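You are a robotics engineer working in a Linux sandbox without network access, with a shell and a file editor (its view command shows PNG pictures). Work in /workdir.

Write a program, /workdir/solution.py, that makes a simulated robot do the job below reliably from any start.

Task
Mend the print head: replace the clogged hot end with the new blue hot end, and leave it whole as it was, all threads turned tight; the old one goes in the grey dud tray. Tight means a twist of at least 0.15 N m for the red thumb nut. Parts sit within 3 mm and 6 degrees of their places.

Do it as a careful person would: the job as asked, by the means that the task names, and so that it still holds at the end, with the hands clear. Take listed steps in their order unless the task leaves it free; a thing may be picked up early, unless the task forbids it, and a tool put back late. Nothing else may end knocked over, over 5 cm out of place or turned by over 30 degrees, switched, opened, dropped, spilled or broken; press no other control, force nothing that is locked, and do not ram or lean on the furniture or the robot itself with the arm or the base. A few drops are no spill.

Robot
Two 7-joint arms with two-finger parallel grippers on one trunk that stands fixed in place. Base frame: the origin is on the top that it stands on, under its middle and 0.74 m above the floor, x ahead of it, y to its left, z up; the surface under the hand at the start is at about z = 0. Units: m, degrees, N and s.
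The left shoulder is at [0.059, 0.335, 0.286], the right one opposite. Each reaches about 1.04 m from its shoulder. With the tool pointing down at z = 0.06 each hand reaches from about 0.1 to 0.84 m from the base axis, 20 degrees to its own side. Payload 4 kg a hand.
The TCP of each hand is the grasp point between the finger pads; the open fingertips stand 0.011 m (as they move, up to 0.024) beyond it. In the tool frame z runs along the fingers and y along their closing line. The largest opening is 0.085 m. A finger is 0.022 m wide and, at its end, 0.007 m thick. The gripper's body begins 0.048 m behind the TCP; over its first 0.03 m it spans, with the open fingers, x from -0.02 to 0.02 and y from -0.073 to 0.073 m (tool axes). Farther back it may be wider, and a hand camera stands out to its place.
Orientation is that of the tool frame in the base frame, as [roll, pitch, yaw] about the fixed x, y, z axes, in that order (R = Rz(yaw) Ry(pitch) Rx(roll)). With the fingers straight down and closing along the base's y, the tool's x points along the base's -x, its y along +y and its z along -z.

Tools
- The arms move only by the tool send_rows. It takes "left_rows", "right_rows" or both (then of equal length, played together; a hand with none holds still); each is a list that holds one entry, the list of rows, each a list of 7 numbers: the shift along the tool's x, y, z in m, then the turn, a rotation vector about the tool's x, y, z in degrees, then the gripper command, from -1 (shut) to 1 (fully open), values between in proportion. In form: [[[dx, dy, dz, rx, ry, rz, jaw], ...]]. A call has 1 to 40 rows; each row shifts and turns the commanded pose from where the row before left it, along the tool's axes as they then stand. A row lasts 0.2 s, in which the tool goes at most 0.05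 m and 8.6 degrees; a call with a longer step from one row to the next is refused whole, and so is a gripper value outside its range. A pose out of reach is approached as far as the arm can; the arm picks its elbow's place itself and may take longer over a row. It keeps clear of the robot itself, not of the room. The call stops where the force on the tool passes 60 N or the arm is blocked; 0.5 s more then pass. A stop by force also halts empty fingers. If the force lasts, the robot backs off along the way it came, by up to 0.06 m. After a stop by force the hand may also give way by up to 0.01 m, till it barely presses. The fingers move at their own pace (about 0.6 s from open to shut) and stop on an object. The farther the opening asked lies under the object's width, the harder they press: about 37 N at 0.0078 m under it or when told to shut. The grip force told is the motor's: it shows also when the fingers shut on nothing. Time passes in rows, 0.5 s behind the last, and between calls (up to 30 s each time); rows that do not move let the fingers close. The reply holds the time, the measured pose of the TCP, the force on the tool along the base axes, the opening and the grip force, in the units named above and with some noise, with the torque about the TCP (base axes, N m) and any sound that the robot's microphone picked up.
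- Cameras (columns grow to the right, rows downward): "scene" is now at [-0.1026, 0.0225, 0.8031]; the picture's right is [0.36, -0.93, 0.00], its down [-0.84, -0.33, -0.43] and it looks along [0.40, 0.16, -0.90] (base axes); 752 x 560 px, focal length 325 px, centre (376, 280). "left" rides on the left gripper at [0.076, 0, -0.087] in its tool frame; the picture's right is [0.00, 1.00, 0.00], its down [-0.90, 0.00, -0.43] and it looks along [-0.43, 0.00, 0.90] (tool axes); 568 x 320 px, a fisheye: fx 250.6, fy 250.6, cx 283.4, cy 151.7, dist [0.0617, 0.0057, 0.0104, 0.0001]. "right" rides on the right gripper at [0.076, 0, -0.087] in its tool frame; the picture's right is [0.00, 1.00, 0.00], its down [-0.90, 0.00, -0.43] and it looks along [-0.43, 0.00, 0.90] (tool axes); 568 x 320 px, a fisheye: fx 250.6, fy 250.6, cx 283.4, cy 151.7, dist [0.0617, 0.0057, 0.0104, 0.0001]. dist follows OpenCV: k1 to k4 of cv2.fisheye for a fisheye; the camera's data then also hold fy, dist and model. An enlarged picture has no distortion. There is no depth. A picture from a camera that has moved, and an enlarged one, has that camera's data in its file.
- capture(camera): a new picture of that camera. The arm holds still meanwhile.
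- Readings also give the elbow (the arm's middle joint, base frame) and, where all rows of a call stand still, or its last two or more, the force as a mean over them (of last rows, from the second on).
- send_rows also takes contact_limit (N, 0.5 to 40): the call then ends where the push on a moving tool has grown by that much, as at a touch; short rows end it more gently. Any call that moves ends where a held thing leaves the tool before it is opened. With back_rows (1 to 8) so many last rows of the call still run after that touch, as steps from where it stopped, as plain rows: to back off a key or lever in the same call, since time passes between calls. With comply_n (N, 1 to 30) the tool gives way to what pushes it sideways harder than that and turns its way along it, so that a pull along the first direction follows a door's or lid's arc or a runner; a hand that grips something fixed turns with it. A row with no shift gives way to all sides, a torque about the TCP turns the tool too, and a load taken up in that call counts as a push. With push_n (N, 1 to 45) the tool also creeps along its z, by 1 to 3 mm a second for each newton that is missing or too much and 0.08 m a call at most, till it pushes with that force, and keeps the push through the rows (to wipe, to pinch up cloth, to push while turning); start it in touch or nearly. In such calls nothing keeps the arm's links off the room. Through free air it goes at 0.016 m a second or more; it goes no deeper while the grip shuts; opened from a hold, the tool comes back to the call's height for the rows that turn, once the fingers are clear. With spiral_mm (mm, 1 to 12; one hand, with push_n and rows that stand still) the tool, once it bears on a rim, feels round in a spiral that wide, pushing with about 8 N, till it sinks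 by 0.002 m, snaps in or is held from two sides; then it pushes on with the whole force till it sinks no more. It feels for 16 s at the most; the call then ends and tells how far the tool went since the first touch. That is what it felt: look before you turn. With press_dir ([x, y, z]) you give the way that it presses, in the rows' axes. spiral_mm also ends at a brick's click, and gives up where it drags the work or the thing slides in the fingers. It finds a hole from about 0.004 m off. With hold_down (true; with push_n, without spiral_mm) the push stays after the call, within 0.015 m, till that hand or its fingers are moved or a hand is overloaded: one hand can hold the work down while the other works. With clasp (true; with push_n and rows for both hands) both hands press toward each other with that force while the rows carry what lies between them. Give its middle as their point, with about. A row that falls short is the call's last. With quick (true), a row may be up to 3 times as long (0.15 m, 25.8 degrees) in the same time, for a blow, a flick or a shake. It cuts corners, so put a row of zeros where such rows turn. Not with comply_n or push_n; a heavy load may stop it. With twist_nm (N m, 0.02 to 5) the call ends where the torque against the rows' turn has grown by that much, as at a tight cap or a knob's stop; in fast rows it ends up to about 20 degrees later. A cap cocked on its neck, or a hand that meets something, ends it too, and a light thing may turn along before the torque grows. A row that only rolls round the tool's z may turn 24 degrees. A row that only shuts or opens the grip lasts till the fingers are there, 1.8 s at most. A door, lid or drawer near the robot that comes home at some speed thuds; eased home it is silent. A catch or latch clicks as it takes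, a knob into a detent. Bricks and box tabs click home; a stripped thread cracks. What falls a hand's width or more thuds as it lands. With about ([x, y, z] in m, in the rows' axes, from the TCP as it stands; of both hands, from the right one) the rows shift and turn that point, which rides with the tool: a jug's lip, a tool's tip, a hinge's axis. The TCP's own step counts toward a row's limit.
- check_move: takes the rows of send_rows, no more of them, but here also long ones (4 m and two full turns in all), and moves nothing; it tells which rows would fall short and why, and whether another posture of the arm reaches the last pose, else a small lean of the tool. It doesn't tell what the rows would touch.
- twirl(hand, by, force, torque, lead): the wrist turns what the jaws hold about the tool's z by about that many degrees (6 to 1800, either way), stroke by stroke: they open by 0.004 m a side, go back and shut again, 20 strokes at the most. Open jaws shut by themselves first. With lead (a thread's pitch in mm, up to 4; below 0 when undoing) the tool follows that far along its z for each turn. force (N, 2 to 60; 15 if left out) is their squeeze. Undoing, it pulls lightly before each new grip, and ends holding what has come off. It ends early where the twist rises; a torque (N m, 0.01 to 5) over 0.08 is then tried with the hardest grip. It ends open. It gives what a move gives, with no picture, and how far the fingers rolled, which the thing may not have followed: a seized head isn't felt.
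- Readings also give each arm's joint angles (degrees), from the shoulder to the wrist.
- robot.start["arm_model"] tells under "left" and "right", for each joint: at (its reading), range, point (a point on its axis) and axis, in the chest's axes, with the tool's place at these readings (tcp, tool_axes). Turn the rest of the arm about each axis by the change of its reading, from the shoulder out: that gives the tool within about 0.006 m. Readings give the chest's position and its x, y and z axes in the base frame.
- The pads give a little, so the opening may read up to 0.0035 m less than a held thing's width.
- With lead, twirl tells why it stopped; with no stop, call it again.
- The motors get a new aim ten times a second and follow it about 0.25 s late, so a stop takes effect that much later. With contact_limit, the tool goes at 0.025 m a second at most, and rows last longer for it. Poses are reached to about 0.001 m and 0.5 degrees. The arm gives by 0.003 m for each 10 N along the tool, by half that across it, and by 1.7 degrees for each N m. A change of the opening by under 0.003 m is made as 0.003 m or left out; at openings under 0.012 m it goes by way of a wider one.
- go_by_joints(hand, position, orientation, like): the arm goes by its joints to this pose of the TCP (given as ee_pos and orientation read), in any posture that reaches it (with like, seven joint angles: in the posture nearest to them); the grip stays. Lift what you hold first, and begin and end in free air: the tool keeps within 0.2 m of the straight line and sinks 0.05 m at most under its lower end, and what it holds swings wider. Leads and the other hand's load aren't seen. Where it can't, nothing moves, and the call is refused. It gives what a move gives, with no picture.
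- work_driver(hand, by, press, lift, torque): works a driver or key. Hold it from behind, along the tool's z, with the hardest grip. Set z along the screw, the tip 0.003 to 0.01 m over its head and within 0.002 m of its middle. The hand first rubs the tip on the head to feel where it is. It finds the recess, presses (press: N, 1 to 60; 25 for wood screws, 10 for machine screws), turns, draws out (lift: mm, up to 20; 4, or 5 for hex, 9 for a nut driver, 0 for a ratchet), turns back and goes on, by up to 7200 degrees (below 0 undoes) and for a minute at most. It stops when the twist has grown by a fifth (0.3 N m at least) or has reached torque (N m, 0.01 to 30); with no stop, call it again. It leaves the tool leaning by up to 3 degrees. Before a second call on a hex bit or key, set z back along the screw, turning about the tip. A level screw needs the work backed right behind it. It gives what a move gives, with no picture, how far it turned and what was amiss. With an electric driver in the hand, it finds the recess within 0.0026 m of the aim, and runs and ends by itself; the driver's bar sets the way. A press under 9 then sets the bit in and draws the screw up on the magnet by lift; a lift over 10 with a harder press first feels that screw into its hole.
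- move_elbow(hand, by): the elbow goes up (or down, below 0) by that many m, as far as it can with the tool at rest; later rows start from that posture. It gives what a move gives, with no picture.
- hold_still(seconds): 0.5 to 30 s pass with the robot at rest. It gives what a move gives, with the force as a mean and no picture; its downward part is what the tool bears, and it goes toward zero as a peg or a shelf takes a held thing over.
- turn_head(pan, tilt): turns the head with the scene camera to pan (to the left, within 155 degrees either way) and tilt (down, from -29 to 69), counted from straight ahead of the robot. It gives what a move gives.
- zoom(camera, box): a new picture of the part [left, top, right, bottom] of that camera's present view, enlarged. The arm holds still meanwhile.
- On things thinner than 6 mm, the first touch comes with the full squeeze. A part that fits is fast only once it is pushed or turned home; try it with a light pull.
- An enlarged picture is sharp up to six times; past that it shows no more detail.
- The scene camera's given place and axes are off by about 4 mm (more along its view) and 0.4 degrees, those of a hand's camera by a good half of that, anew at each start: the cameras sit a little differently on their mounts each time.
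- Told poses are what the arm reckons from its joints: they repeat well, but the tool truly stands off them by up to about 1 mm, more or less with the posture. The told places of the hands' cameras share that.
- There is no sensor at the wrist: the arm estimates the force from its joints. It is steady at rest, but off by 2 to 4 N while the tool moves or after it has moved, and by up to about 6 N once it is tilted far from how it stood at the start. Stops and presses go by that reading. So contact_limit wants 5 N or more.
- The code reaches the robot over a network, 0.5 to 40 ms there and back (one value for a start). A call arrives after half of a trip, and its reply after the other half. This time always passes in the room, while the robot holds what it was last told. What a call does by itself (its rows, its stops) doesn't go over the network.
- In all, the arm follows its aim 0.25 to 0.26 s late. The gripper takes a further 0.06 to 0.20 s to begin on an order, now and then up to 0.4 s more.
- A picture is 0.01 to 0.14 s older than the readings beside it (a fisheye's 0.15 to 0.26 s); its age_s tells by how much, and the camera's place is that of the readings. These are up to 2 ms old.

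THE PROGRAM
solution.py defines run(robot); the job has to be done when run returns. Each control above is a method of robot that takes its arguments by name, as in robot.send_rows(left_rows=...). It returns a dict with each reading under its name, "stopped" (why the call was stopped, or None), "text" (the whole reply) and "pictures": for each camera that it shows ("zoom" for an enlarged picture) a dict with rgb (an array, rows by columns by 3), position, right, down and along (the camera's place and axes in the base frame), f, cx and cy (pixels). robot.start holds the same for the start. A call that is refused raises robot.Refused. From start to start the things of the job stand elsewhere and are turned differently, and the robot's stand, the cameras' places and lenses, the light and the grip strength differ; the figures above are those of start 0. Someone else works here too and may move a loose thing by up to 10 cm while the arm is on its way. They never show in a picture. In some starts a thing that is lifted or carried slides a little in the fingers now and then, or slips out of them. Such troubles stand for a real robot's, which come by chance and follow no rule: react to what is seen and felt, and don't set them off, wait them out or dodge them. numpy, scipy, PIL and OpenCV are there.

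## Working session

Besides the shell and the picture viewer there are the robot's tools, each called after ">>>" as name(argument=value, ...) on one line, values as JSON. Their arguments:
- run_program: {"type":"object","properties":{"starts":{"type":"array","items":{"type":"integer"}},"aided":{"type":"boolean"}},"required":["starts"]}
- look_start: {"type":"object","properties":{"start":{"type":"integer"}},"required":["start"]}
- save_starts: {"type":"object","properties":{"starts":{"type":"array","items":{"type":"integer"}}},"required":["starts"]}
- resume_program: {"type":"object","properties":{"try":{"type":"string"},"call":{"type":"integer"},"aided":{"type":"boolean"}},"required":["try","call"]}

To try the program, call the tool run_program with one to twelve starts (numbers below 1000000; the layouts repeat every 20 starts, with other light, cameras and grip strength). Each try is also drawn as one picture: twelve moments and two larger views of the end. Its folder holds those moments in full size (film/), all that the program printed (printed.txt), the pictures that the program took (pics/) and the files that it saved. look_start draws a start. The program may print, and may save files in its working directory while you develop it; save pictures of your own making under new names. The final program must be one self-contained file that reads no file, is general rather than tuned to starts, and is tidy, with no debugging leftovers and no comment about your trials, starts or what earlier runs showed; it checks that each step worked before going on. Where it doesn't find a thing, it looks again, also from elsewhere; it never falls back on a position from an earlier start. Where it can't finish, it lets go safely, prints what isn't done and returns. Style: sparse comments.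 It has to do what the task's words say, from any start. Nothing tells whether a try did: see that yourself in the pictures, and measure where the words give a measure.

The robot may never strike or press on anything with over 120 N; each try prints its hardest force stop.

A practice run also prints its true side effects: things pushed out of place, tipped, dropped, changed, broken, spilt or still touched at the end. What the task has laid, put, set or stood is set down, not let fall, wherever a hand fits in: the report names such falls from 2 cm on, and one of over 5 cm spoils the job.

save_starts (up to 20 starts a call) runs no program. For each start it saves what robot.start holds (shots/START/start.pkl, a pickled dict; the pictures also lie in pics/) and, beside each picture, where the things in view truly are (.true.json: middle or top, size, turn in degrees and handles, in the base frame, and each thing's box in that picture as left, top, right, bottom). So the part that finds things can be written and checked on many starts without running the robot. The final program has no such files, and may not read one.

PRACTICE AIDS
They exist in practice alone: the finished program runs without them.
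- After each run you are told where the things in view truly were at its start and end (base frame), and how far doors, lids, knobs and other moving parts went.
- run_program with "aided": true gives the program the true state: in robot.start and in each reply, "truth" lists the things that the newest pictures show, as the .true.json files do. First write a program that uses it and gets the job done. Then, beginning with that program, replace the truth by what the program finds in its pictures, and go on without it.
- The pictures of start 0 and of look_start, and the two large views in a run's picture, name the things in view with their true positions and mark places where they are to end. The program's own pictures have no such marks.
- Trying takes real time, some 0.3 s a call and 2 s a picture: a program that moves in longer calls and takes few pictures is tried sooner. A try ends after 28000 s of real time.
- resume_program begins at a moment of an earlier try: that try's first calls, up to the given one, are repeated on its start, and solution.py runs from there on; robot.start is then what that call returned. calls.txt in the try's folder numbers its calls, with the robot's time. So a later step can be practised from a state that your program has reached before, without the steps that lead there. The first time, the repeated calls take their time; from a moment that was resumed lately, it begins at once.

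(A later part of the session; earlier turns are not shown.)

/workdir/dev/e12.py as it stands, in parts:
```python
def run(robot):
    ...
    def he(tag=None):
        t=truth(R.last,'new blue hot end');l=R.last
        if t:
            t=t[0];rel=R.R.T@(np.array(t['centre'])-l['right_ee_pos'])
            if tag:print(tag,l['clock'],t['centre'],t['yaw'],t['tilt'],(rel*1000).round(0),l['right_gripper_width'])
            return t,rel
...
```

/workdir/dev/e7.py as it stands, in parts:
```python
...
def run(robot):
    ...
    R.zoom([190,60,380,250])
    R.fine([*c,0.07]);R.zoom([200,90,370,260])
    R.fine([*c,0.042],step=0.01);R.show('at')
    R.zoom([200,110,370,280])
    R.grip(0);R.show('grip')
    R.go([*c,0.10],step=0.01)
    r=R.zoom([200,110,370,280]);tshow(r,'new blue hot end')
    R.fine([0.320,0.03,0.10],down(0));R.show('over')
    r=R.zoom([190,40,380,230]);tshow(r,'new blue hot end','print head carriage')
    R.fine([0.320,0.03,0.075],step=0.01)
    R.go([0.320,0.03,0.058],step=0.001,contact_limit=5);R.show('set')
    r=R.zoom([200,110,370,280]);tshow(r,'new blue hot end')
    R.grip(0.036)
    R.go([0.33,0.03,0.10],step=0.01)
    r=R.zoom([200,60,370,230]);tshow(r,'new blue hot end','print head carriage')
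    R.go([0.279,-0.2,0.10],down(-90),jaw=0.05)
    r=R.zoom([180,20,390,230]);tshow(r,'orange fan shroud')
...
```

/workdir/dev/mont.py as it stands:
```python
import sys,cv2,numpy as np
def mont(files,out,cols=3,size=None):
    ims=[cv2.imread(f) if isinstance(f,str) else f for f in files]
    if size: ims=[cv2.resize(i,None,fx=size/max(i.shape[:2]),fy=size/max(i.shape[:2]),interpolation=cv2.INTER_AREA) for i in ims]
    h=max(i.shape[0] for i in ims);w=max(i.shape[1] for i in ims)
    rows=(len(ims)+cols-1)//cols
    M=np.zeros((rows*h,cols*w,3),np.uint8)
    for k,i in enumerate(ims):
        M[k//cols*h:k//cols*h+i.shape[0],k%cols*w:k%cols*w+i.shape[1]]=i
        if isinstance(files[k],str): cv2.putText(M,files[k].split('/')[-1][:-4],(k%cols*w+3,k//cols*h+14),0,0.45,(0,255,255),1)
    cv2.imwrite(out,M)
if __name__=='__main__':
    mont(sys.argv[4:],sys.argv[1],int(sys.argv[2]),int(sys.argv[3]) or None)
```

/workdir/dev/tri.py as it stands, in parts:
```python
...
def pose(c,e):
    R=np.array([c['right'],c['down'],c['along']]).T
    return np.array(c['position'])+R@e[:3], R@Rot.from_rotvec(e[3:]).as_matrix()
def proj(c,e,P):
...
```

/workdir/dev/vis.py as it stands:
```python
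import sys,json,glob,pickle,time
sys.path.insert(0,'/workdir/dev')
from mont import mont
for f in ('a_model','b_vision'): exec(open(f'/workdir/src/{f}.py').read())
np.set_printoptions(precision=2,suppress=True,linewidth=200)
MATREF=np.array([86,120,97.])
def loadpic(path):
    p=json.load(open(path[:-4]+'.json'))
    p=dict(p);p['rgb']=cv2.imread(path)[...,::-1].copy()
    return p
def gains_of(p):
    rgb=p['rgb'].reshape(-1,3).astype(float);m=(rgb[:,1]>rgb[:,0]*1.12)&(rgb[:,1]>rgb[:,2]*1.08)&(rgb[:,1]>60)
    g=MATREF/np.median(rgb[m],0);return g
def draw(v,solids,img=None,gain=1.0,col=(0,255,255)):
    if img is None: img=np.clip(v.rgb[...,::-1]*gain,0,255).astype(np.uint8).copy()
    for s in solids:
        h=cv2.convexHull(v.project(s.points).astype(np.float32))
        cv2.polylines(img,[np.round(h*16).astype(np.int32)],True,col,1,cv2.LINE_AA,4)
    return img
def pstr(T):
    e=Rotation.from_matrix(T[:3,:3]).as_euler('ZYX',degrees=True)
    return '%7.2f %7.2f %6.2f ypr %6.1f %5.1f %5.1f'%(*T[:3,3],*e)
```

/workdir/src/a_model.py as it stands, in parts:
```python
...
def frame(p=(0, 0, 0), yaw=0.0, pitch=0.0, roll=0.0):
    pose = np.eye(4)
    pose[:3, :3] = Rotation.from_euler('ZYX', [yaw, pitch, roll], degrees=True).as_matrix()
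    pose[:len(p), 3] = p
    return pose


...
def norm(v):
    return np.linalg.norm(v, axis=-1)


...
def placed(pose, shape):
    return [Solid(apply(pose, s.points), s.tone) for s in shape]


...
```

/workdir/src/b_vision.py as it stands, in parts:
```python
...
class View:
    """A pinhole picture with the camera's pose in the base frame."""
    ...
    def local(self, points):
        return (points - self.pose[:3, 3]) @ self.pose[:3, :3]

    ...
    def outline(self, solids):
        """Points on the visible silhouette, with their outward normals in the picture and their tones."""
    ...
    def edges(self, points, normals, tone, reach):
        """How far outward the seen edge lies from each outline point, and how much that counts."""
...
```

View /workdir/v/a.png

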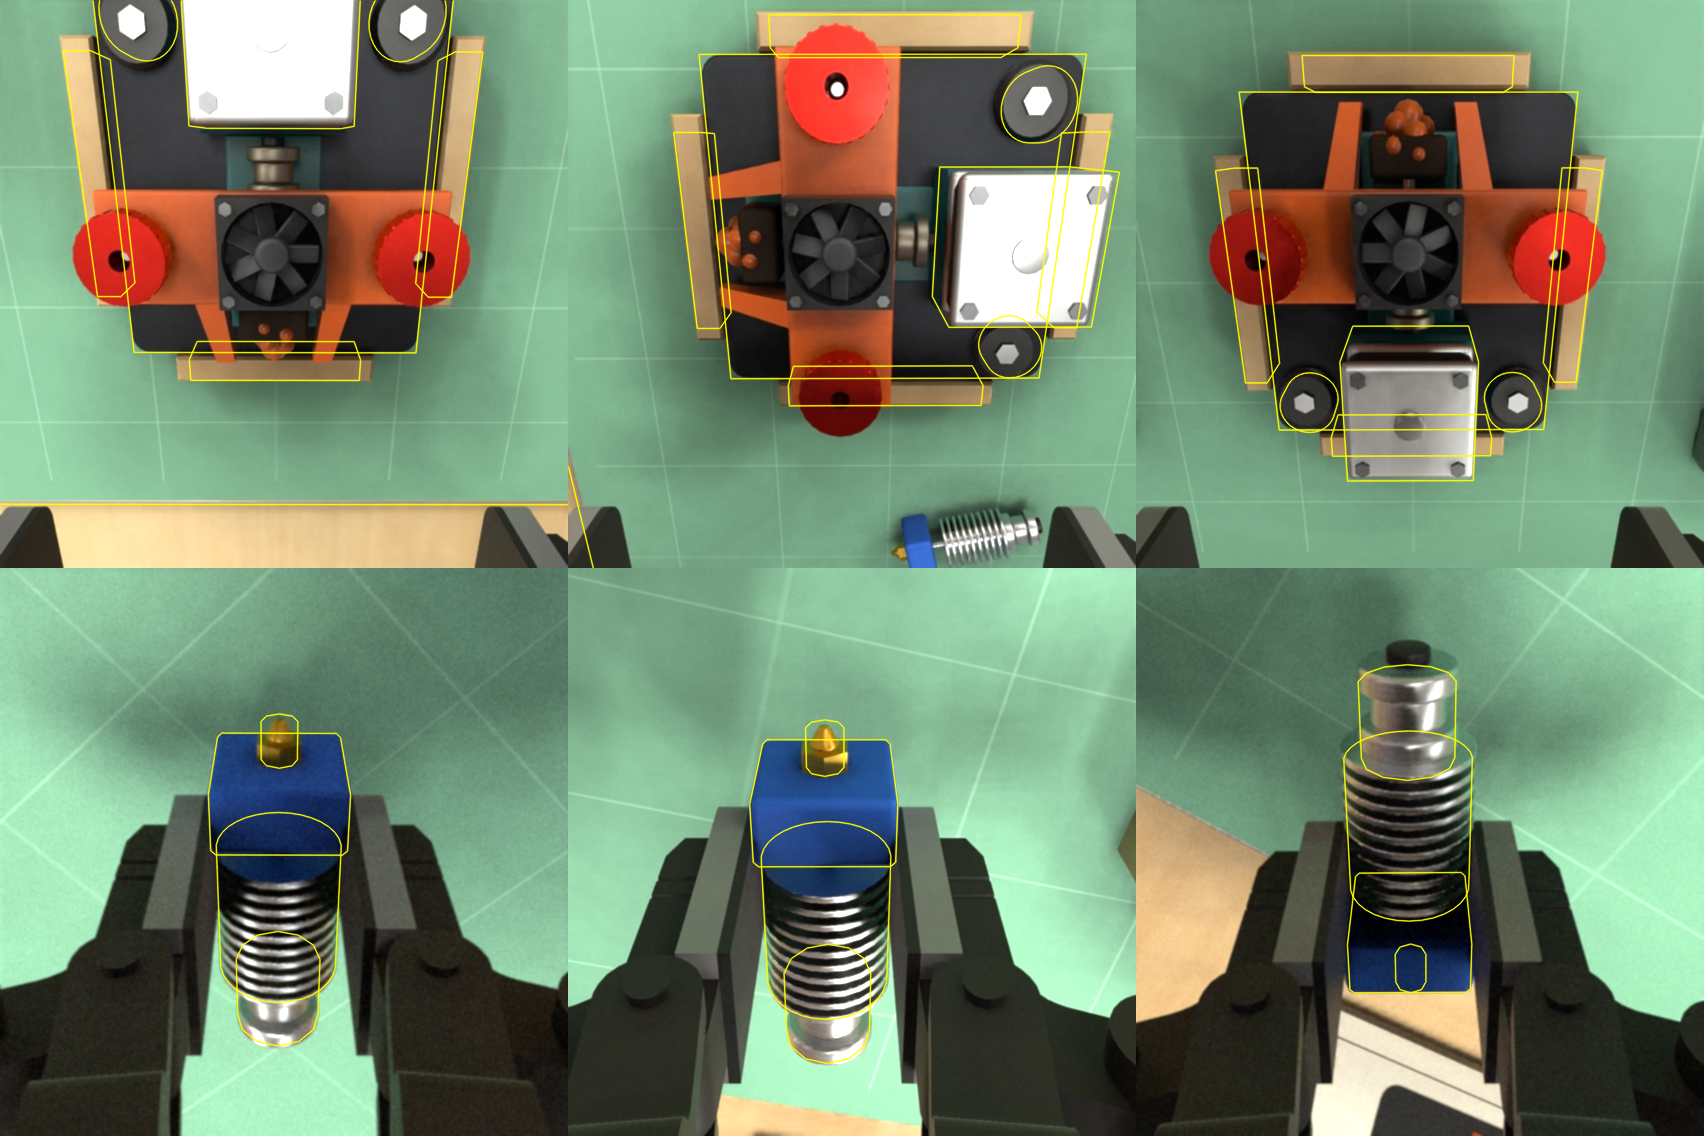

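```bash
cd /workdir; cat > /tmp/t5.py <<'E'
exec(open('/workdir/dev/vis.py').read())
def twist(v):
    T=np.eye(4);T[:3,3]=v[:3];T[:3,:3]=Rotation.from_rotvec(v[3:6],degrees=True).as_matrix();return T
CAL=pickle.load(open('/tmp/cal.pkl','rb'))
def score(v,shape,P):
    e=[];w=[]
    for pts,n,t,sp in v.outline(placed(P,shape)):
        if t=='fins':continue
        m,ww=v.edges(pts,n,t,0.8);e+=list(m);w+=list(ww)
    e=np.array(e);w=np.array(w);return np.sqrt((np.minimum(e*e,.1)*w).sum()/w.sum())
ball=np.array([d for d in itertools.product((-1,0,1),repeat=3) if any(d)],float);ball/=norm(ball)[:,None]
def block(r,h,x0,x1):
    c=box((x0+r,x1-r),(-h+r,h-r),(-h+r,h-r)).points
    return Solid((c[:,None]+ball*r).reshape(-1,3),'blue')
V=[]
for s in (3,16,8,11,5):
    d=pickle.load(open(f'runs/012_start{s}/data.pkl','rb'));x=CAL[s];g=gains_of(d[0])
    for k in (4,5):
        p=d[k];t=[t for t in p['truth'] if t['name']=='new blue hot end'][0]
        v=View(p,twist(x),g);T=frame(np.array(t['centre'])*1000,t['yaw']+90)@frame((4,0,0));v.range=v.local(T[:3,3])[2]
        H=np.array([t for t in d[0]['truth'] if t['name']=='print head carriage'][0]['centre'][:2])*1000-[16,0]
        T[:2,3]+=x[6:8]-H
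        V.append((v,T))
for h in (11,10.8):
  for r in (1.5,2,2.5,3):
    for x0,x1 in ((-30,-18),(-29.5,-18.5)):
        sh=[NEW_END[0]._replace(tone=None),block(r,h,x0,x1)]+NEW_END[2:]
        D=[];R=[]
        for v,T in V:
            P=fit([v],sh,T,(1,1,1,0,0,1),(2,1.2,.8,.8));D.append((np.linalg.inv(T)@P)[:3,3]);R.append(score(v,sh,P))
        D=np.array(D);print(h,r,x0,'rms %.3f'%np.mean(R),'dx',D[:,0].round(1),'dz',D[:,2].round(1))
E
python3 /tmp/t5.py
```

```text
11 1.5 -30 rms 0.057 dx [ 0.7  0.3  0.6  0.5  0.1  0.4 -0.9 -2.   1.1  0.7] dz [-1.4 -0.2 -1.5 -0.8 -1.2 -0.4 -1.2 -2.1 -2.4 -1.5]
11 1.5 -29.5 rms 0.061 dx [-0.1 -0.4 -0.1 -0.2 -0.6 -0.3 -0.8 -2.9  0.1 -0.1] dz [-0.4  0.3 -0.7 -0.2 -0.4  0.2 -0.3 -2.5 -1.1 -0.6]
11 2 -30 rms 0.061 dx [-0.  -0.5 -0.  -0.2 -0.5 -0.3 -0.4 -1.6  0.1 -0.2] dz [ 0.2  0.9 -0.1  0.3  0.3  0.6 -0.1 -1.4 -0.3  0.1]
11 2 -29.5 rms 0.070 dx [-0.7 -1.  -0.6 -0.7 -1.2 -0.8 -0.4 -3.1 -0.7 -0.9] dz [ 1.   0.9  0.2  0.2  0.7  0.6  0.8 -2.4  0.6  0.6]
11 2.5 -30 rms 0.089 dx [-0.7 -1.1 -0.6 -0.8 -1.2 -0.9 -0.  -0.8 -0.8 -1.1] dz [ 1.7  1.7  1.2  0.9  1.8  1.2  1.  -0.3  1.5  1.7]
11 2.5 -29.5 rms 0.085 dx [-1.2 -1.5 -1.1 -1.2 -1.7 -1.4  0.1 -1.  -1.5 -1.7] dz [1.8 1.5 1.1 0.6 1.7 1.3 2.  0.1 2.2 2. ]
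11 3 -30 rms 0.112 dx [-1.3 -1.6 -1.1 -1.2 -1.7 -1.4  0.4 -0.5 -1.6 -1.8] dz [2.9 2.2 2.  1.1 2.5 1.9 2.1 0.4 3.2 2.8]
11 3 -29.5 rms 0.110 dx [-1.8 -1.9 -1.6 -1.8 -2.3 -2.1  0.6 -0.5 -2.4 -2.5] dz [3.  1.7 2.2 1.3 2.8 2.3 3.3 0.9 3.8 3.4]
10.8 1.5 -30 rms 0.065 dx [-0.3 -0.8 -0.4 -0.6 -1.  -0.7  0.8 -0.2 -0.2 -0.5] dz [ 1.5  1.7  1.4  1.2  1.8  1.7  1.7 -0.   0.8  1.3]
10.8 1.5 -29.5 rms 0.055 dx [-1.1 -1.5 -1.1 -1.2 -1.7 -1.4  0.8 -0.4 -1.1 -1.4] dz [2.5 2.2 2.1 1.6 2.6 2.1 2.6 0.3 2.  2.2]
10.8 2 -30 rms 0.062 dx [-1.  -1.5 -1.  -1.2 -1.6 -1.4  1.2  0.5 -1.1 -1.4] dz [3.1 2.9 2.8 2.1 3.2 2.6 2.9 1.  2.8 2.8]
10.8 2 -29.5 rms 0.068 dx [-1.8 -2.1 -1.6 -1.8 -2.2 -1.9  1.3 -0.6 -2.  -2.2] dz [4.  3.  3.2 2.2 3.7 2.7 3.8 0.3 3.8 3.5]
10.8 2.5 -30 rms 0.089 dx [-1.7 -2.1 -1.7 -1.7 -2.2 -1.9  1.6  1.  -2.1 -2.3] dz [4.7 3.6 4.3 2.6 4.6 3.2 3.9 1.8 4.7 4.4]
10.8 2.5 -29.5 rms 0.088 dx [-2.3 -2.6 -2.1 -2.2 -2.8 -2.5  1.7  0.9 -2.8 -3. ] dz [5.  3.5 4.1 2.5 4.7 3.3 4.9 2.3 5.4 4.8]
10.8 3 -30 rms 0.115 dx [-2.3 -2.7 -2.1 -2.2 -2.8 -2.5  2.   1.3 -2.9 -3.1] dz [6.  4.4 5.  3.  5.6 3.9 5.  2.5 6.5 5.6]
10.8 3 -29.5 rms 0.112 dx [-2.9 -3.  -2.7 -2.8 -3.4 -3.2  2.2  1.4 -3.6 -3.8] dz [6.2 3.7 5.2 3.2 5.8 4.3 6.1 3.1 7.1 6.2]
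```

```bash
cd /workdir; cat > src/a_model.py <<'E'
"""Replace the clogged hot end of a print head. Lengths are in mm, angles in degrees."""
import functools
import itertools
from collections import namedtuple

import cv2
import numpy as np
from scipy.ndimage import maximum_filter1d
from scipy.optimize import least_squares
from scipy.spatial import ConvexHull
from scipy.spatial.transform import Rotation

X, Y, Z = np.eye(3)
inv = np.linalg.inv


class Trouble(Exception):
    """A step went wrong and can be tried again."""


class Unfinished(Exception):
    """A step could not be done."""


def frame(p=(0, 0, 0), yaw=0.0, pitch=0.0, roll=0.0):
    pose = np.eye(4)
    pose[:3, :3] = Rotation.from_euler('ZYX', [yaw, pitch, roll], degrees=True).as_matrix()
    pose[:len(p), 3] = p
    return pose


def apply(pose, points):
    return np.asarray(points, float) @ pose[:3, :3].T + pose[:3, 3]


def heading(v):
    return np.degrees(np.arctan2(v[1], v[0]))


def wrap(angle):
    return (angle + 180) % 360 - 180


def between(a, b):
    return np.degrees(np.arccos(np.clip(a @ b, -1, 1)))


def turn_of(pose):
    return Rotation.from_matrix(pose[:3, :3]).as_rotvec(degrees=True)


def norm(v):
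    return np.linalg.norm(v, axis=-1)


# A shape is a list of convex solids; a solid's tone is the look by which it shows in a picture.
Solid = namedtuple('Solid', 'points tone')


def box(x, y, z, tone=None):
    return Solid(np.array(list(itertools.product(x, y, z)), float), tone)


def drum(radius, span, tone=None, at=(0, 0), axis='z', sides=24):
    a = np.linspace(0, 2 * np.pi, sides, endpoint=False)
    ring = np.column_stack([radius * np.cos(a), radius * np.sin(a)]) + at
    points = np.vstack([np.column_stack([ring, np.full(sides, h)]) for h in span])
    return Solid(points if axis == 'z' else points[:, [2, 0, 1]], tone)


def rounded(solid, radius):
    ball = np.array([d / norm(d) for d in itertools.product(np.arange(-1, 2), repeat=3) if any(d)])
    points = (solid.points[:, None] + radius * ball).reshape(-1, 3)
    return Solid(points[ConvexHull(points).vertices], solid.tone)


def join(*solids):
    return Solid(np.vstack([s.points for s in solids]), solids[0].tone)


def placed(pose, shape):
    return [Solid(apply(pose, s.points), s.tone) for s in shape]


def skin(shape, step):
    """Points all over the surface of a shape."""
    found = []
    for solid in shape:
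        if np.ptp(solid.points, axis=0).min() > 0:
            for corners in solid.points[ConvexHull(solid.points).simplices]:
                n = int(norm(corners - corners[[1, 2, 0]]).max() / step) + 1
                i, j = np.triu_indices(n + 1)
                found.append(np.column_stack([i, j - i, n - j]) / n @ corners)
    points = np.vstack(found)
    return points[np.unique(np.round(points * 3 / step), axis=0, return_index=True)[1]]


# The head's frame lies on the table between the studs, with x toward the motor.
MAT_TOP, MAT_FAR, STUD_Y, NUT_TOP, THREAD_PITCH, THREAD_LENGTH = 10, 160, 40, 74, 0.8, 5
SIDES = (1, -1)
MAT = box((-120, MAT_FAR), (-290, 290), (0, MAT_TOP))
CARRIAGE = [box((-42, 74), (-52, 52), (10, 26)), box((-52, -43), (-35, 35), (10, 31)),
            box((75, 84), (-35, 35), (10, 31)), box((-31, 32), (-15, 15), (26, 30)),
            box((-17, 12), (-15, 15), (26, 38)), box((31, 75), (-22, 22), (26, 66))]
for side in SIDES:
    CARRIAGE += [box((-24, 56), (53 * side, 62 * side), (10, 31)), drum(11, (26, 39), at=(60, 38 * side)),
                 drum(6, (26, 54), at=(0, STUD_Y * side)), drum(2.5, (54, 66), at=(0, STUD_Y * side))]
STANDOFFS = [drum(5.77, (54,), 'bright', at=(0, STUD_Y * side), sides=6) for side in SIDES]
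STUD = [join(drum(2.5, (60, 65), 'plain'), drum(1.5, (66,)))]
TRAY = [rounded(box((-40, 40), (-50, 50), (15, 31), 'grey'), 5)]
TRAY_WALLS = [box((-45, 45), (-55, 55), (10, 14))]
for side in SIDES:
    TRAY_WALLS += [box((41 * side, 46 * side), (-56, 56), (10, 36)), box((-46, 46), (51 * side, 56 * side), (10, 36))]
NUT_HOLE = [drum(2.8, (5,), 'hole')]

# A grip site: where the pads meet the part, their closing line (None: any across its axis) and its width there.
Site = namedtuple('Site', 'point across width')
# mark: middle of the main tone; area: that tone's area from above; room: free radius wanted on the mat;
# entry: how far above its seat the part first meets its guides; attitudes: guesses at how it may lie.
Kind = namedtuple('Kind', 'shape axis mark area room entry sites attitudes')


def attitudes(step, *leans):
    return [frame(yaw=yaw, pitch=pitch, roll=roll) for pitch, roll in leans for yaw in range(0, 360, step)]


def hot_end(block, nozzle, mark, area):
    shape = [drum(11, (-13, 13), 'fins', axis='x'), rounded(box((-28, -20), (-9, 9), (-9, 9), block), 2),
             nozzle, drum(8, (13, 28), axis='x', sides=12)]
    sites = [Site(x * X, None, 22) for x in (-20, -26, -8, 4)] + [Site(-4 * X, X, 66)]
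    return Kind(shape if block is None else [shape[1], shape[0]] + shape[2:], X, mark, area, 52, 8, sites,
                attitudes(30, (0, 0), (35, 0), (-35, 0)) + attitudes(45, (0, 45), (80, 0), (-80, 0)))


NUT = Kind([drum(12, (-5, 5), 'red', sides=32), drum(6, (-12, -5), 'red'), drum(2.8, (-12,), 'hole')] + NUT_HOLE,
           Z, -1 * Z, 520, 38, 4, [Site(0 * Z, None, 23), Site(-3 * Z, None, 23), Site(-3.5 * Z, Z, 17)],
           attitudes(360, (0, 0), (180, 0)) + attitudes(45, (90, 0)) + attitudes(60, (40, 0), (135, 0)))
SHROUD = Kind([box((-16, 16), (-50, 50), (-3, 0), 'orange'), box((-15, 15), (-15, 15), (0, 10))]
              + [join(box((-16,), (17 * side, 25 * side), (-16, 0), 'orange'),
                      box((-38,), (14 * side, 19 * side), (-16, -9))) for side in SIDES],
              Z, np.array([-4, 0, -3]), 2700, 68, 12,
              [Site(5 * Z, X, 30), Site(5 * Z, Y, 30)] + [Site(34 * side * Y - Z, X, 32) for side in SIDES]
              + [Site(np.array([-18, 0, -8]), Y, 49)] + [Site(34 * side * Y - 1.5 * Z, Z, 3) for side in SIDES],
              attitudes(30, (0, 0), (0, 25), (0, -25), (35, 0), (-35, 0), (90, 0), (-90, 0), (180, 0)))
NEW_END = hot_end('blue', drum(4, (-37, -30), axis='x', sides=8), -24 * X, 380)
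OLD_END = hot_end(None, drum(6.5, (-38, -31), 'orange', axis='x', sides=8), 0 * X, 600)


class Part:
    def __init__(self, name, kind, seat):
        self.name, self.kind, self.seat = name, kind, frame(seat)
        self.skin = skin(kind.shape, 4)
        self.pose = None
        self.last_seen = None
        self.bad_grips = []

    def solids(self):
        return [] if self.pose is None else placed(self.pose, self.kind.shape)

    def tilt(self, pose):
        return abs(between(pose[:3, :3] @ self.kind.axis, Z) - between(self.kind.axis, Z))


def fingertip(width):
    """How far the fingertips stand beyond the TCP."""
    return np.sqrt(57 ** 2 - (width / 2 - 7) ** 2) - 33.6


def fingers(width):
    tip, half = fingertip(width), width / 2
    shape = []
    for side in SIDES:
        shape += [box((-11, 11), (side * half, side * (half + 7)), (tip - 37, tip)),
                  join(box((-8, 8), (side * (half + 5), side * (half + 13)), (tip - 6, tip - 30)),
                       box((-8, 8), (side * (half + 5), side * (half + 19)), (tip - 42,))),
                  box((-19, 19), (side * half, side * (half + 35)), (tip - 70, tip - 42))]
    return shape


PALM = [box((-20, 20), (-73, 73), (-105, -48)), box((-56, 99), (-18, 18), (-123, -85)),
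        box((35, 82), (-54, 54), (-180, -135)), drum(48, (-340, -100), sides=8)]


@functools.lru_cache(None)
def gripper(width):
    shape = fingers(width)
    return np.vstack([skin(shape[::3], 4), skin(shape[1::3], 6), skin(shape[2::3], 10), skin(PALM, 20)])
E
cat > src/b_vision.py <<'E'


def ramp(value, middle, width):
    return np.clip((value - middle) / width + 0.5, 0, 1)


def camera_pose(picture):
    pose = np.eye(4)
    pose[:3] = np.column_stack([picture['right'], picture['down'], picture['along'],
                                np.asarray(picture['position']) * 1000])
    return pose


def colour_gains(rgb):
    """Gains that bring the green mat to a standard colour."""
    pixels = rgb.reshape(-1, 3).astype(float)
    r, g, b = pixels.T
    mat = pixels[(g > 1.1 * r) & (g > 1.05 * b) & (g > 40)]
    return np.array([86, 120, 97]) / np.median(mat, axis=0) if len(mat) > 3000 else np.ones(3)


class View:
    """An undistorted picture with its camera's pose in the base frame."""

    def __init__(self, picture, correction, gains, target):
        self.told = camera_pose(picture)
        self.pose = self.told @ correction
        self.f = picture['f']
        self.centre = np.array([picture['cx'], picture['cy']])
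        self.raw = picture['rgb']
        self.size = self.raw.shape[:2]
        self.rgb = cv2.GaussianBlur((self.raw * gains).astype(np.float32), (0, 0), 0.8)
        self.mm = float(self.f / self.local(target)[2])
        self.hidden = self.mask([])
        self.tone = functools.lru_cache(None)(lambda name: self.classify(name).astype(np.float32))
        self.patches = functools.lru_cache(None)(self.label)

    def local(self, points):
        return (points - self.pose[:3, 3]) @ self.pose[:3, :3]

    def project(self, points):
        q = self.local(points)
        return self.centre + self.f * q[..., :2] / np.maximum(q[..., 2:], 5)

    def ray(self, pixels):
        flat = (pixels - self.centre) / self.f
        return np.concatenate([flat, np.ones_like(flat[..., :1])], axis=-1) @ self.pose[:3, :3].T

    def on_plane(self, pixels, z):
        ray = self.ray(pixels)
        return self.pose[:3, 3] + ray * (z - self.pose[2, 3]) / ray[..., 2:]

    def paint(self, mask, solid, value=1):
        hull = cv2.convexHull(np.clip(self.project(solid.points), -4e3, 4e3).astype(np.float32))
        cv2.fillConvexPoly(mask, np.round(hull * 16).astype(np.int32), value, shift=4)

    def mask(self, solids, margin=0):
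        mask = np.zeros(self.size, np.uint8)
        for solid in solids:
            self.paint(mask, solid)
        return cv2.dilate(mask, self.disc(margin)) if margin else mask

    def disc(self, radius):
        return cv2.getStructuringElement(cv2.MORPH_ELLIPSE, (2 * max(round(radius * self.mm), 1) + 1,) * 2)

    def classify(self, name):
        r, g, b = cv2.split(self.rgb)
        if name in ('red', 'orange'):
            hue = (g - b) / np.maximum(r - b, 1)
            warm = ramp((r - np.minimum(g, b)) / (r + 12), 0.36, 0.14) * (1 - ramp(hue, 0.46, 0.08))
            orange = ramp(hue, 0.125, 0.06)
            # A nut's glossy flank mirrors the mat and looks dark orange.
            return warm * (orange if name == 'orange' else 1 - orange * ramp(g, 34, 8))
        if name == 'hole':
            depth = np.maximum(r - g, 0)
            around = cv2.morphologyEx(depth, cv2.MORPH_CLOSE, np.ones(self.disc(4).shape))
            return 1 - ramp(depth / (around + 1), 0.65, 0.2)
        if name == 'plain':
            return 1 - ramp((r - b) / (r + 12), 0.36, 0.14)
        if name == 'blue':
            return ramp((b - g) / (b + 12), 0.22, 0.12) * (b > r)
        if name == 'green':
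            return ramp((g - r) / (g + 6), 0.16, 0.08) * ramp((g - b) / (g + 6), 0.09, 0.06)
        if name == 'grey':
            top = self.rgb.max(axis=2)
            return 1 - ramp((top - self.rgb.min(axis=2)) / (top + 6), 0.15, 0.08)
        if name == 'bright':
            return ramp(self.rgb.min(axis=2), 115, 40)
        return self.stripes(np.log(r + g + b + 30))

    def stripes(self, shade):
        """Marks the close parallel lines of cooling fins."""
        shade = cv2.GaussianBlur(shade, (0, 0), 0.25 * self.mm) - cv2.GaussianBlur(shade, (0, 0), 0.7 * self.mm)
        du, dv = (cv2.Sobel(shade, cv2.CV_32F, d, 1 - d) * self.mm / 8 for d in (1, 0))
        doubled = np.dstack([du ** 2 - dv ** 2, 2 * du * dv]) / (du ** 2 + dv ** 2 + 0.08 ** 2)[..., None]
        doubled = cv2.resize(doubled, None, fx=1 / self.mm, fy=1 / self.mm, interpolation=cv2.INTER_AREA)
        aligned = cv2.medianBlur(norm(cv2.GaussianBlur(doubled, (0, 0), 1.5)), 5)
        aligned = cv2.morphologyEx(aligned, cv2.MORPH_OPEN, cv2.getStructuringElement(cv2.MORPH_ELLIPSE, (13, 13)))
        return ramp(cv2.resize(aligned, self.size[::-1]), 0.27, 0.1)

    def label(self, name):
        mask = cv2.morphologyEx((self.tone(name) > 0.5).astype(np.uint8), cv2.MORPH_OPEN, self.disc(0.6))
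        return cv2.connectedComponents(mask)[1]

    def blobs(self, mask, z, bridge=0):
        """Middle pixel, area and outline on the plane z of each patch; gaps up to twice bridge are closed."""
        mask = cv2.morphologyEx(mask.astype(np.uint8), cv2.MORPH_OPEN, self.disc(1))
        joined = cv2.dilate(mask, np.ones(self.disc(bridge).shape)) if bridge else mask
        count, labels = cv2.connectedComponents(joined)
        found = []
        for k in range(1, count):
            pixels = cv2.findNonZero((labels == k).astype(np.uint8) & mask)
            middle = pixels[:, 0].mean(axis=0)
            if self.ray(middle)[2] < -0.3:
                cell = self.on_plane(middle + [[0, 0], [1, 0], [0, 1]], z)
                area = len(pixels) * norm(np.cross(cell[1] - cell[0], cell[2] - cell[0]))
                found.append((middle, area, self.on_plane(cv2.convexHull(pixels)[:, 0], z)))
        return found

    def share(self, tone, solids):
        """The share of the solids' visible area that has this tone."""
        area = self.mask(solids) > self.hidden
        return self.tone(tone)[area].sum() / max(area.sum(), 1)

    def outline(self, solids):
        """Points on the visible silhouette, with their outward normals in the picture, tone and spacing."""
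        found = []
        body = self.mask(solids) | self.hidden
        for solid in solids:
            if not solid.tone:
                continue
            uv = self.project(solid.points)
            ring = cv2.convexHull(uv.astype(np.float32), returnPoints=False)[:, 0]
            ring = np.append(ring, ring[0])
            sides = np.diff(uv[ring], axis=0)
            lengths = norm(sides) + 1e-6
            run = np.append(0, np.cumsum(lengths))
            at = (np.arange(90) + 0.5) * run[-1] / 90
            k = np.searchsorted(run, at) - 1
            along = ((at - run[k]) / lengths[k])[:, None]
            points = solid.points[ring[k]] * (1 - along) + solid.points[ring[k + 1]] * along
            normals = sides[k][:, ::-1] * [1, -1] / lengths[k, None]
            u, v = np.round(self.project(points) + 2 * normals).astype(int).T
            keep = (u > 3) & (v > 3) & (u < self.size[1] - 4) & (v < self.size[0] - 4)
            keep[keep] = body[v[keep], u[keep]] == 0
            if keep.any():
                found.append((points[keep], normals[keep], solid.tone, run[-1] / 90))
        return found

    def edges(self, points, normals, tone, reach):
        """How far outward the seen edge lies from each outline point, and how much that counts."""
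        steps = np.linspace(-reach, reach, 17)[None, :, None] * self.mm * normals[:, None]
        spots = (self.project(points)[:, None] + steps).astype(np.float32)
        inside = cv2.remap(self.tone(tone), spots, None, cv2.INTER_LINEAR, borderMode=cv2.BORDER_REPLICATE)
        weight = np.ones(len(points))
        if reach < 1:
            weight = np.clip(inside[:, :3].mean(axis=1) - inside[:, -3:].mean(axis=1), 0, 1) ** 2
            colour = cv2.remap(self.rgb, spots, None, cv2.INTER_LINEAR, borderMode=cv2.BORDER_REPLICATE)
            colour = colour - colour[:, -3:].mean(axis=1, keepdims=True)
            step = colour[:, :3].mean(axis=1, keepdims=True)
            inside = np.clip((colour * step).sum(axis=2) / ((step ** 2).sum(axis=2) + 1), 0, 1)
        miss = (inside.mean(axis=1) - 0.5) * 2 * reach
        if reach < 1:
            weight = weight / (1 + (miss / 0.25) ** 2)
        return miss, weight * (0.2 if tone == 'fins' else 1)

    def overlap(self, solids):
        """Agreement, from 0 to 1, between the solids and the patches of their tones that they touch."""
        names = sorted({s.tone for s in solids if s.tone})
        labels = self.mask([])
        for solid in sorted(solids, key=lambda s: -norm(self.local(s.points.mean(axis=0)))):
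            self.paint(labels, solid, names.index(solid.tone) + 1 if solid.tone else 255)
        shares, weights = [], []
        for k, name in enumerate(names, 1):
            drawn, patches = labels == k, self.patches(name)
            touched = np.bincount(patches[drawn], minlength=patches.max() + 1) > 2 * self.mm ** 2
            touched[0] = False
            seen = touched[patches]
            both = np.count_nonzero(seen & drawn)
            wrong = np.count_nonzero((seen ^ drawn) > self.hidden)
            shares.append(both / max(both + wrong, 0.5 * np.count_nonzero(drawn), 1))
            weights.append(np.count_nonzero(drawn) ** 0.4)
        return np.dot(shares, weights) / max(sum(weights), 1)


FREE, LEVEL, FLAT = (1, 1, 1, 1, 1, 1), (1, 1, 1, 0, 0, 1), (1, 1, 0, 0, 0, 1)
SHIFT, BETWEEN_PADS = (1, 1, 0, 0, 0, 0), (1, 1, 1, 0, 1, 0)
COARSE, FINE = (6, 3, 1.5), (1.2, 0.8, 0.8)


def fit(views, shape, pose, free, reaches=(4, 2) + FINE, axes=np.eye(3)):
    """Moves a shape, along and about the free axes, until its outline lies on the seen edges."""
    basis = np.kron(np.diag([1, 1 / 20]), axes) * free
    pose = pose.copy()
    for reach in np.repeat(reaches, 3):
        normal, pull = 0.02 * np.eye(6), np.zeros(6)
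        for view in views:
            for points, normals, tone, spacing in view.outline(placed(pose, shape)):
                miss, weight = view.edges(points, normals, tone, reach)
                weight = weight * spacing / view.mm
                q = view.local(points)
                push = np.column_stack([normals, -(normals * q[:, :2]).sum(axis=1) / q[:, 2]]) @ view.pose[:3, :3].T
                rows = np.hstack([push, np.cross(points - pose[:3, 3], push)]) @ basis
                normal += rows.T @ (rows * weight[:, None]) + np.eye(6) * weight.sum() * 0.001 * reach
                pull += rows.T @ (miss * weight)
        step = basis @ np.linalg.solve(normal, pull)
        pose[:3, 3] += step[:3]
        pose[:3, :3] = Rotation.from_rotvec(step[3:]).as_matrix() @ pose[:3, :3]
    return pose


def agreement(views, shape, pose):
    return np.mean([view.overlap(placed(pose, shape)) for view in views])


def crossings(views, kind):
    """Points where blobs of a part's main tone in two views meet."""
    tone, bridge = kind.shape[0].tone, 18 if kind is SHROUD else 0
    rays = [[view.ray(middle) for middle, area, _ in view.blobs((view.tone(tone) > 0.5) > view.hidden, 30, bridge)
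             if 0.15 < area / kind.area < 3] for view in views]
    origins = [view.pose[:3, 3] for view in views]
    found = []
    for a, b in itertools.product(*rays):
        s, t = np.linalg.lstsq(np.column_stack([a, -b]), origins[1] - origins[0], rcond=None)[0]
        p, q = origins[0] + s * a, origins[1] + t * b
        if norm(p - q) < 12 and -15 < p[2] < 110:
            found.append((p + q) / 2)
    return found
E
cat > src/c_hand.py <<'E'


# An aim is a pose of the hand: x, y, z, yaw, pitch. At yaw 0 its camera is on the side toward the robot.
DOWN = np.diag([-1.0, 1, -1, 1])
SHOULDER, WRIST, NEAREST = np.array([59.0, -335, 286]), -310, 252


def tool(aim):
    return frame(aim[:3], aim[3], aim[4]) @ DOWN


def aim_at(point, yaw, pitch=0.0):
    """The aim with its yaw taken within the range of the wrist."""
    middle = heading(point[:2] - SHOULDER[:2]) - 170
    return np.array([*point, middle + wrap(yaw - middle), pitch])


def shifted(aim, x=0.0, y=0.0, z=0.0):
    return aim + [x, y, z, 0, 0]


class Hand:
    def __init__(self, robot, side):
        self.robot, self.side, self.reply = robot, side, robot.start
        self.opening = 85
        self.loaded = False
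        self.lens = robot.start['pictures'][side]
        self.mount = inv(self.pose) @ camera_pose(self.lens)

    def read(self, name):
        return np.array(self.reply[f'{self.side}_{name}'], float)

    @property
    def width(self):
        return float(self.read('gripper_width')) * 1000

    @property
    def pose(self):
        return frame(self.read('ee_pos') * 1000, *self.read('orientation')[::-1])

    @property
    def aim(self):
        pose = self.pose @ DOWN
        yaw, pitch, _ = Rotation.from_matrix(pose[:3, :3]).as_euler('ZYX', degrees=True)
        about = self.read('joint angles')[6] - 190 + heading(pose[:3, 3] - SHOULDER)
        return np.array([*pose[:3, 3], about + wrap(yaw - about), pitch])

    @property
    def jaw(self):
        return float(np.clip(self.opening / 42.5 - 1, -1, 1))

    def call(self, control, **arguments):
        self.reply = getattr(self.robot, control)(**arguments)
        if self.loaded and self.width < 1.5:
            self.loaded = False
            raise Trouble('it slipped out of the fingers')
        return self.reply['stopped']

    def rows(self, aims, step, turn=8):
        rows, aim, pose = [], self.aim, self.pose
        for goal in aims:
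            count = int(max(norm(goal[:3] - aim[:3]) / step, norm(goal[3:] - aim[3:]) / turn) - 0.03) + 1
            for between_aim in np.linspace(aim, goal, count + 1)[1:]:
                change = inv(pose) @ tool(between_aim)
                rows.append([*(change[:3, 3] / 1000).tolist(), *turn_of(change).tolist(), self.jaw])
                pose = tool(between_aim)
            aim = goal
        return rows

    def send(self, rows, **options):
        for k in range(0, len(rows), 40):
            if self.call('send_rows', **{f'{self.side}_rows': [rows[k:k + 40]]}, **options):
                return True
        return False

    def miss(self, aim):
        error = inv(self.pose) @ tool(aim)
        return max(norm(error[:3, 3]), norm(turn_of(error)))

    def move(self, aims, step=40, within=2.0):
        self.send(self.rows(aims, step, 7.5))
        self.settle(aims[-1], within)

    def settle(self, aim, within=0.3):
        for _ in range(3):
            if self.miss(aim) > 8:
                raise Trouble('the arm did not get where it was sent')
            if self.miss(aim) <= within:
                return
            self.send(self.rows([aim], 10))

    def touch(self, aim, step):
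        """Goes gently toward the aim; tells whether something stopped it."""
        for _ in range(3):
            before = self.aim[2]
            if not self.send(self.rows([aim], step, 2), contact_limit=6):
                return False
            if abs(self.aim[2] - before) < 0.7:
                break
            if self.read('wrist_force')[2] > 50:
                break
        return True

    def grip(self, opening):
        self.opening = opening
        self.send([[0, 0, 0, 0, 0, 0, self.jaw]])

    def roll(self, angle, lead=0.0):
        count = int(abs(angle) / 13) + 1
        return [[0, 0, lead / 1000 / count, 0, 0, float(angle / count), self.jaw]] * count

    def raise_elbow(self):
        if abs(self.read('joint angles')[2]) > 25:
            self.call('move_elbow', hand=self.side, by=0.3)

    def can_reach(self, aims):
        try:
            reply = self.robot.check_move(**{f'{self.side}_rows': [self.rows(aims, 200, 60)]})
        except self.robot.Refused:
            return False
        return 'fall short' not in reply['text']

    def zoom(self, point, radius):
        """An enlarged picture of the ball of this radius round the point."""
        self.call('hold_still', seconds=0.5)
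        q = apply(inv(self.pose @ self.mount), point)
        angle = between(q / norm(q), Z) * np.pi / 180
        angle *= 1 + self.lens['dist'][0] * angle ** 2
        middle = [self.lens['cx'], self.lens['cy']] + self.lens['f'] * angle * q[:2] / (norm(q[:2]) + 1e-9)
        half = np.clip(self.lens['f'] * np.arctan(radius / norm(q)), 48, 230)
        size = np.array(self.lens['rgb'].shape[1::-1])
        span = np.minimum([2 * half, 2 * half], size)
        corner = np.clip(middle - span / 2, 0, size - span)
        reply = self.robot.zoom(camera=self.side, box=[int(v) for v in (*corner, *(corner + span))])
        return reply['pictures']['zoom']


class Terrain:
    """The height of the highest thing over each millimetre of the table."""
    CORNER = np.array([-100, -800])

    def __init__(self, solids, table):
        self.heights = np.full((1600, 1100), table, np.float32)
        for solid in sorted(solids, key=lambda s: s.points[:, 2].max()):
            hull = cv2.convexHull(np.round((solid.points[:, :2] - self.CORNER) * 16).astype(np.int32))
            cv2.fillConvexPoly(self.heights, hull, float(solid.points[:, 2].max()), shift=4)
        self.grown = functools.lru_cache(None)(lambda margin: cv2.dilate(self.heights, np.ones((2 * margin + 1,) * 2)))

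    def clearance(self, points, margin):
        """The least height of the points above everything within the margin round them."""
        u, v = np.clip(np.round(points[:, :2] - self.CORNER).astype(int), 0, np.array(self.heights.shape[::-1]) - 1).T
        return (points[:, 2] - self.grown(margin)[v, u]).min()

    def free_spots(self, level, room, near):
        """Spots on the surface at this level with that much room, in easy reach, nearest first."""
        space = cv2.distanceTransform((abs(self.heights - level) < 0.5).astype(np.uint8), cv2.DIST_L2, 5)
        v, u = np.nonzero(space[::5, ::5] > 0.6 * room)
        spots = 5 * np.column_stack([u, v]) + self.CORNER
        cost = norm(spots - near[:2]) + 30 * np.maximum(room - space[5 * v, 5 * u], 0)
        cost += 30 * np.maximum(NEAREST + 10 - norm(spots - SHOULDER[:2]), 0) + 3 * np.maximum(230 - spots[:, 0], 0)
        chosen = []
        while len(chosen) < 5 and len(spots):
            chosen.append(spots[cost.argmin()])
            keep = norm(spots - chosen[-1]) > 50
            spots, cost = spots[keep], cost[keep]
        return chosen


Grip = namedtuple('Grip', 'aim width opening cost exact')


def possible_grips(part, pitches):
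    """Ways to take a part where it lies; exact ones put it back in its seat as it is held."""
    axis = part.pose[:3, :3] @ part.kind.axis
    for rank, site in enumerate(part.kind.sites):
        if site.across is not None:
            across = part.pose[:3, :3] @ site.across
            yaws = [] if abs(across[2]) > 0.6 else [heading(across) - 90, heading(across) + 90]
        else:
            yaws = range(0, 360, 15) if abs(axis[2]) > 0.95 else [heading(axis), heading(axis) + 180]
        point = apply(part.pose, site.point)
        for yaw, pitch, aside, bite, gap in itertools.product(yaws, pitches, (0, 3, -3, 7, -7), (2.5, 1.5), (8, 4.5)):
            offset = frame(yaw=yaw, pitch=pitch)[:3, :3] @ [aside, 0, fingertip(site.width) - bite]
            cost = 4 * rank + 0.15 * abs(pitch) + abs(aside) + 2.5 - bite + 8 - gap
            aim = aim_at(point + offset, yaw, pitch)
            cost += sum(25 for bad in part.bad_grips if norm(bad[:3] - aim[:3]) < 8 and norm(bad[3:] - aim[3:]) < 20)
            yield Grip(aim, site.width, min(site.width + 2 * gap, 85), cost, rank == pitch == aside == 0)
E
```

```text
(no output)
```

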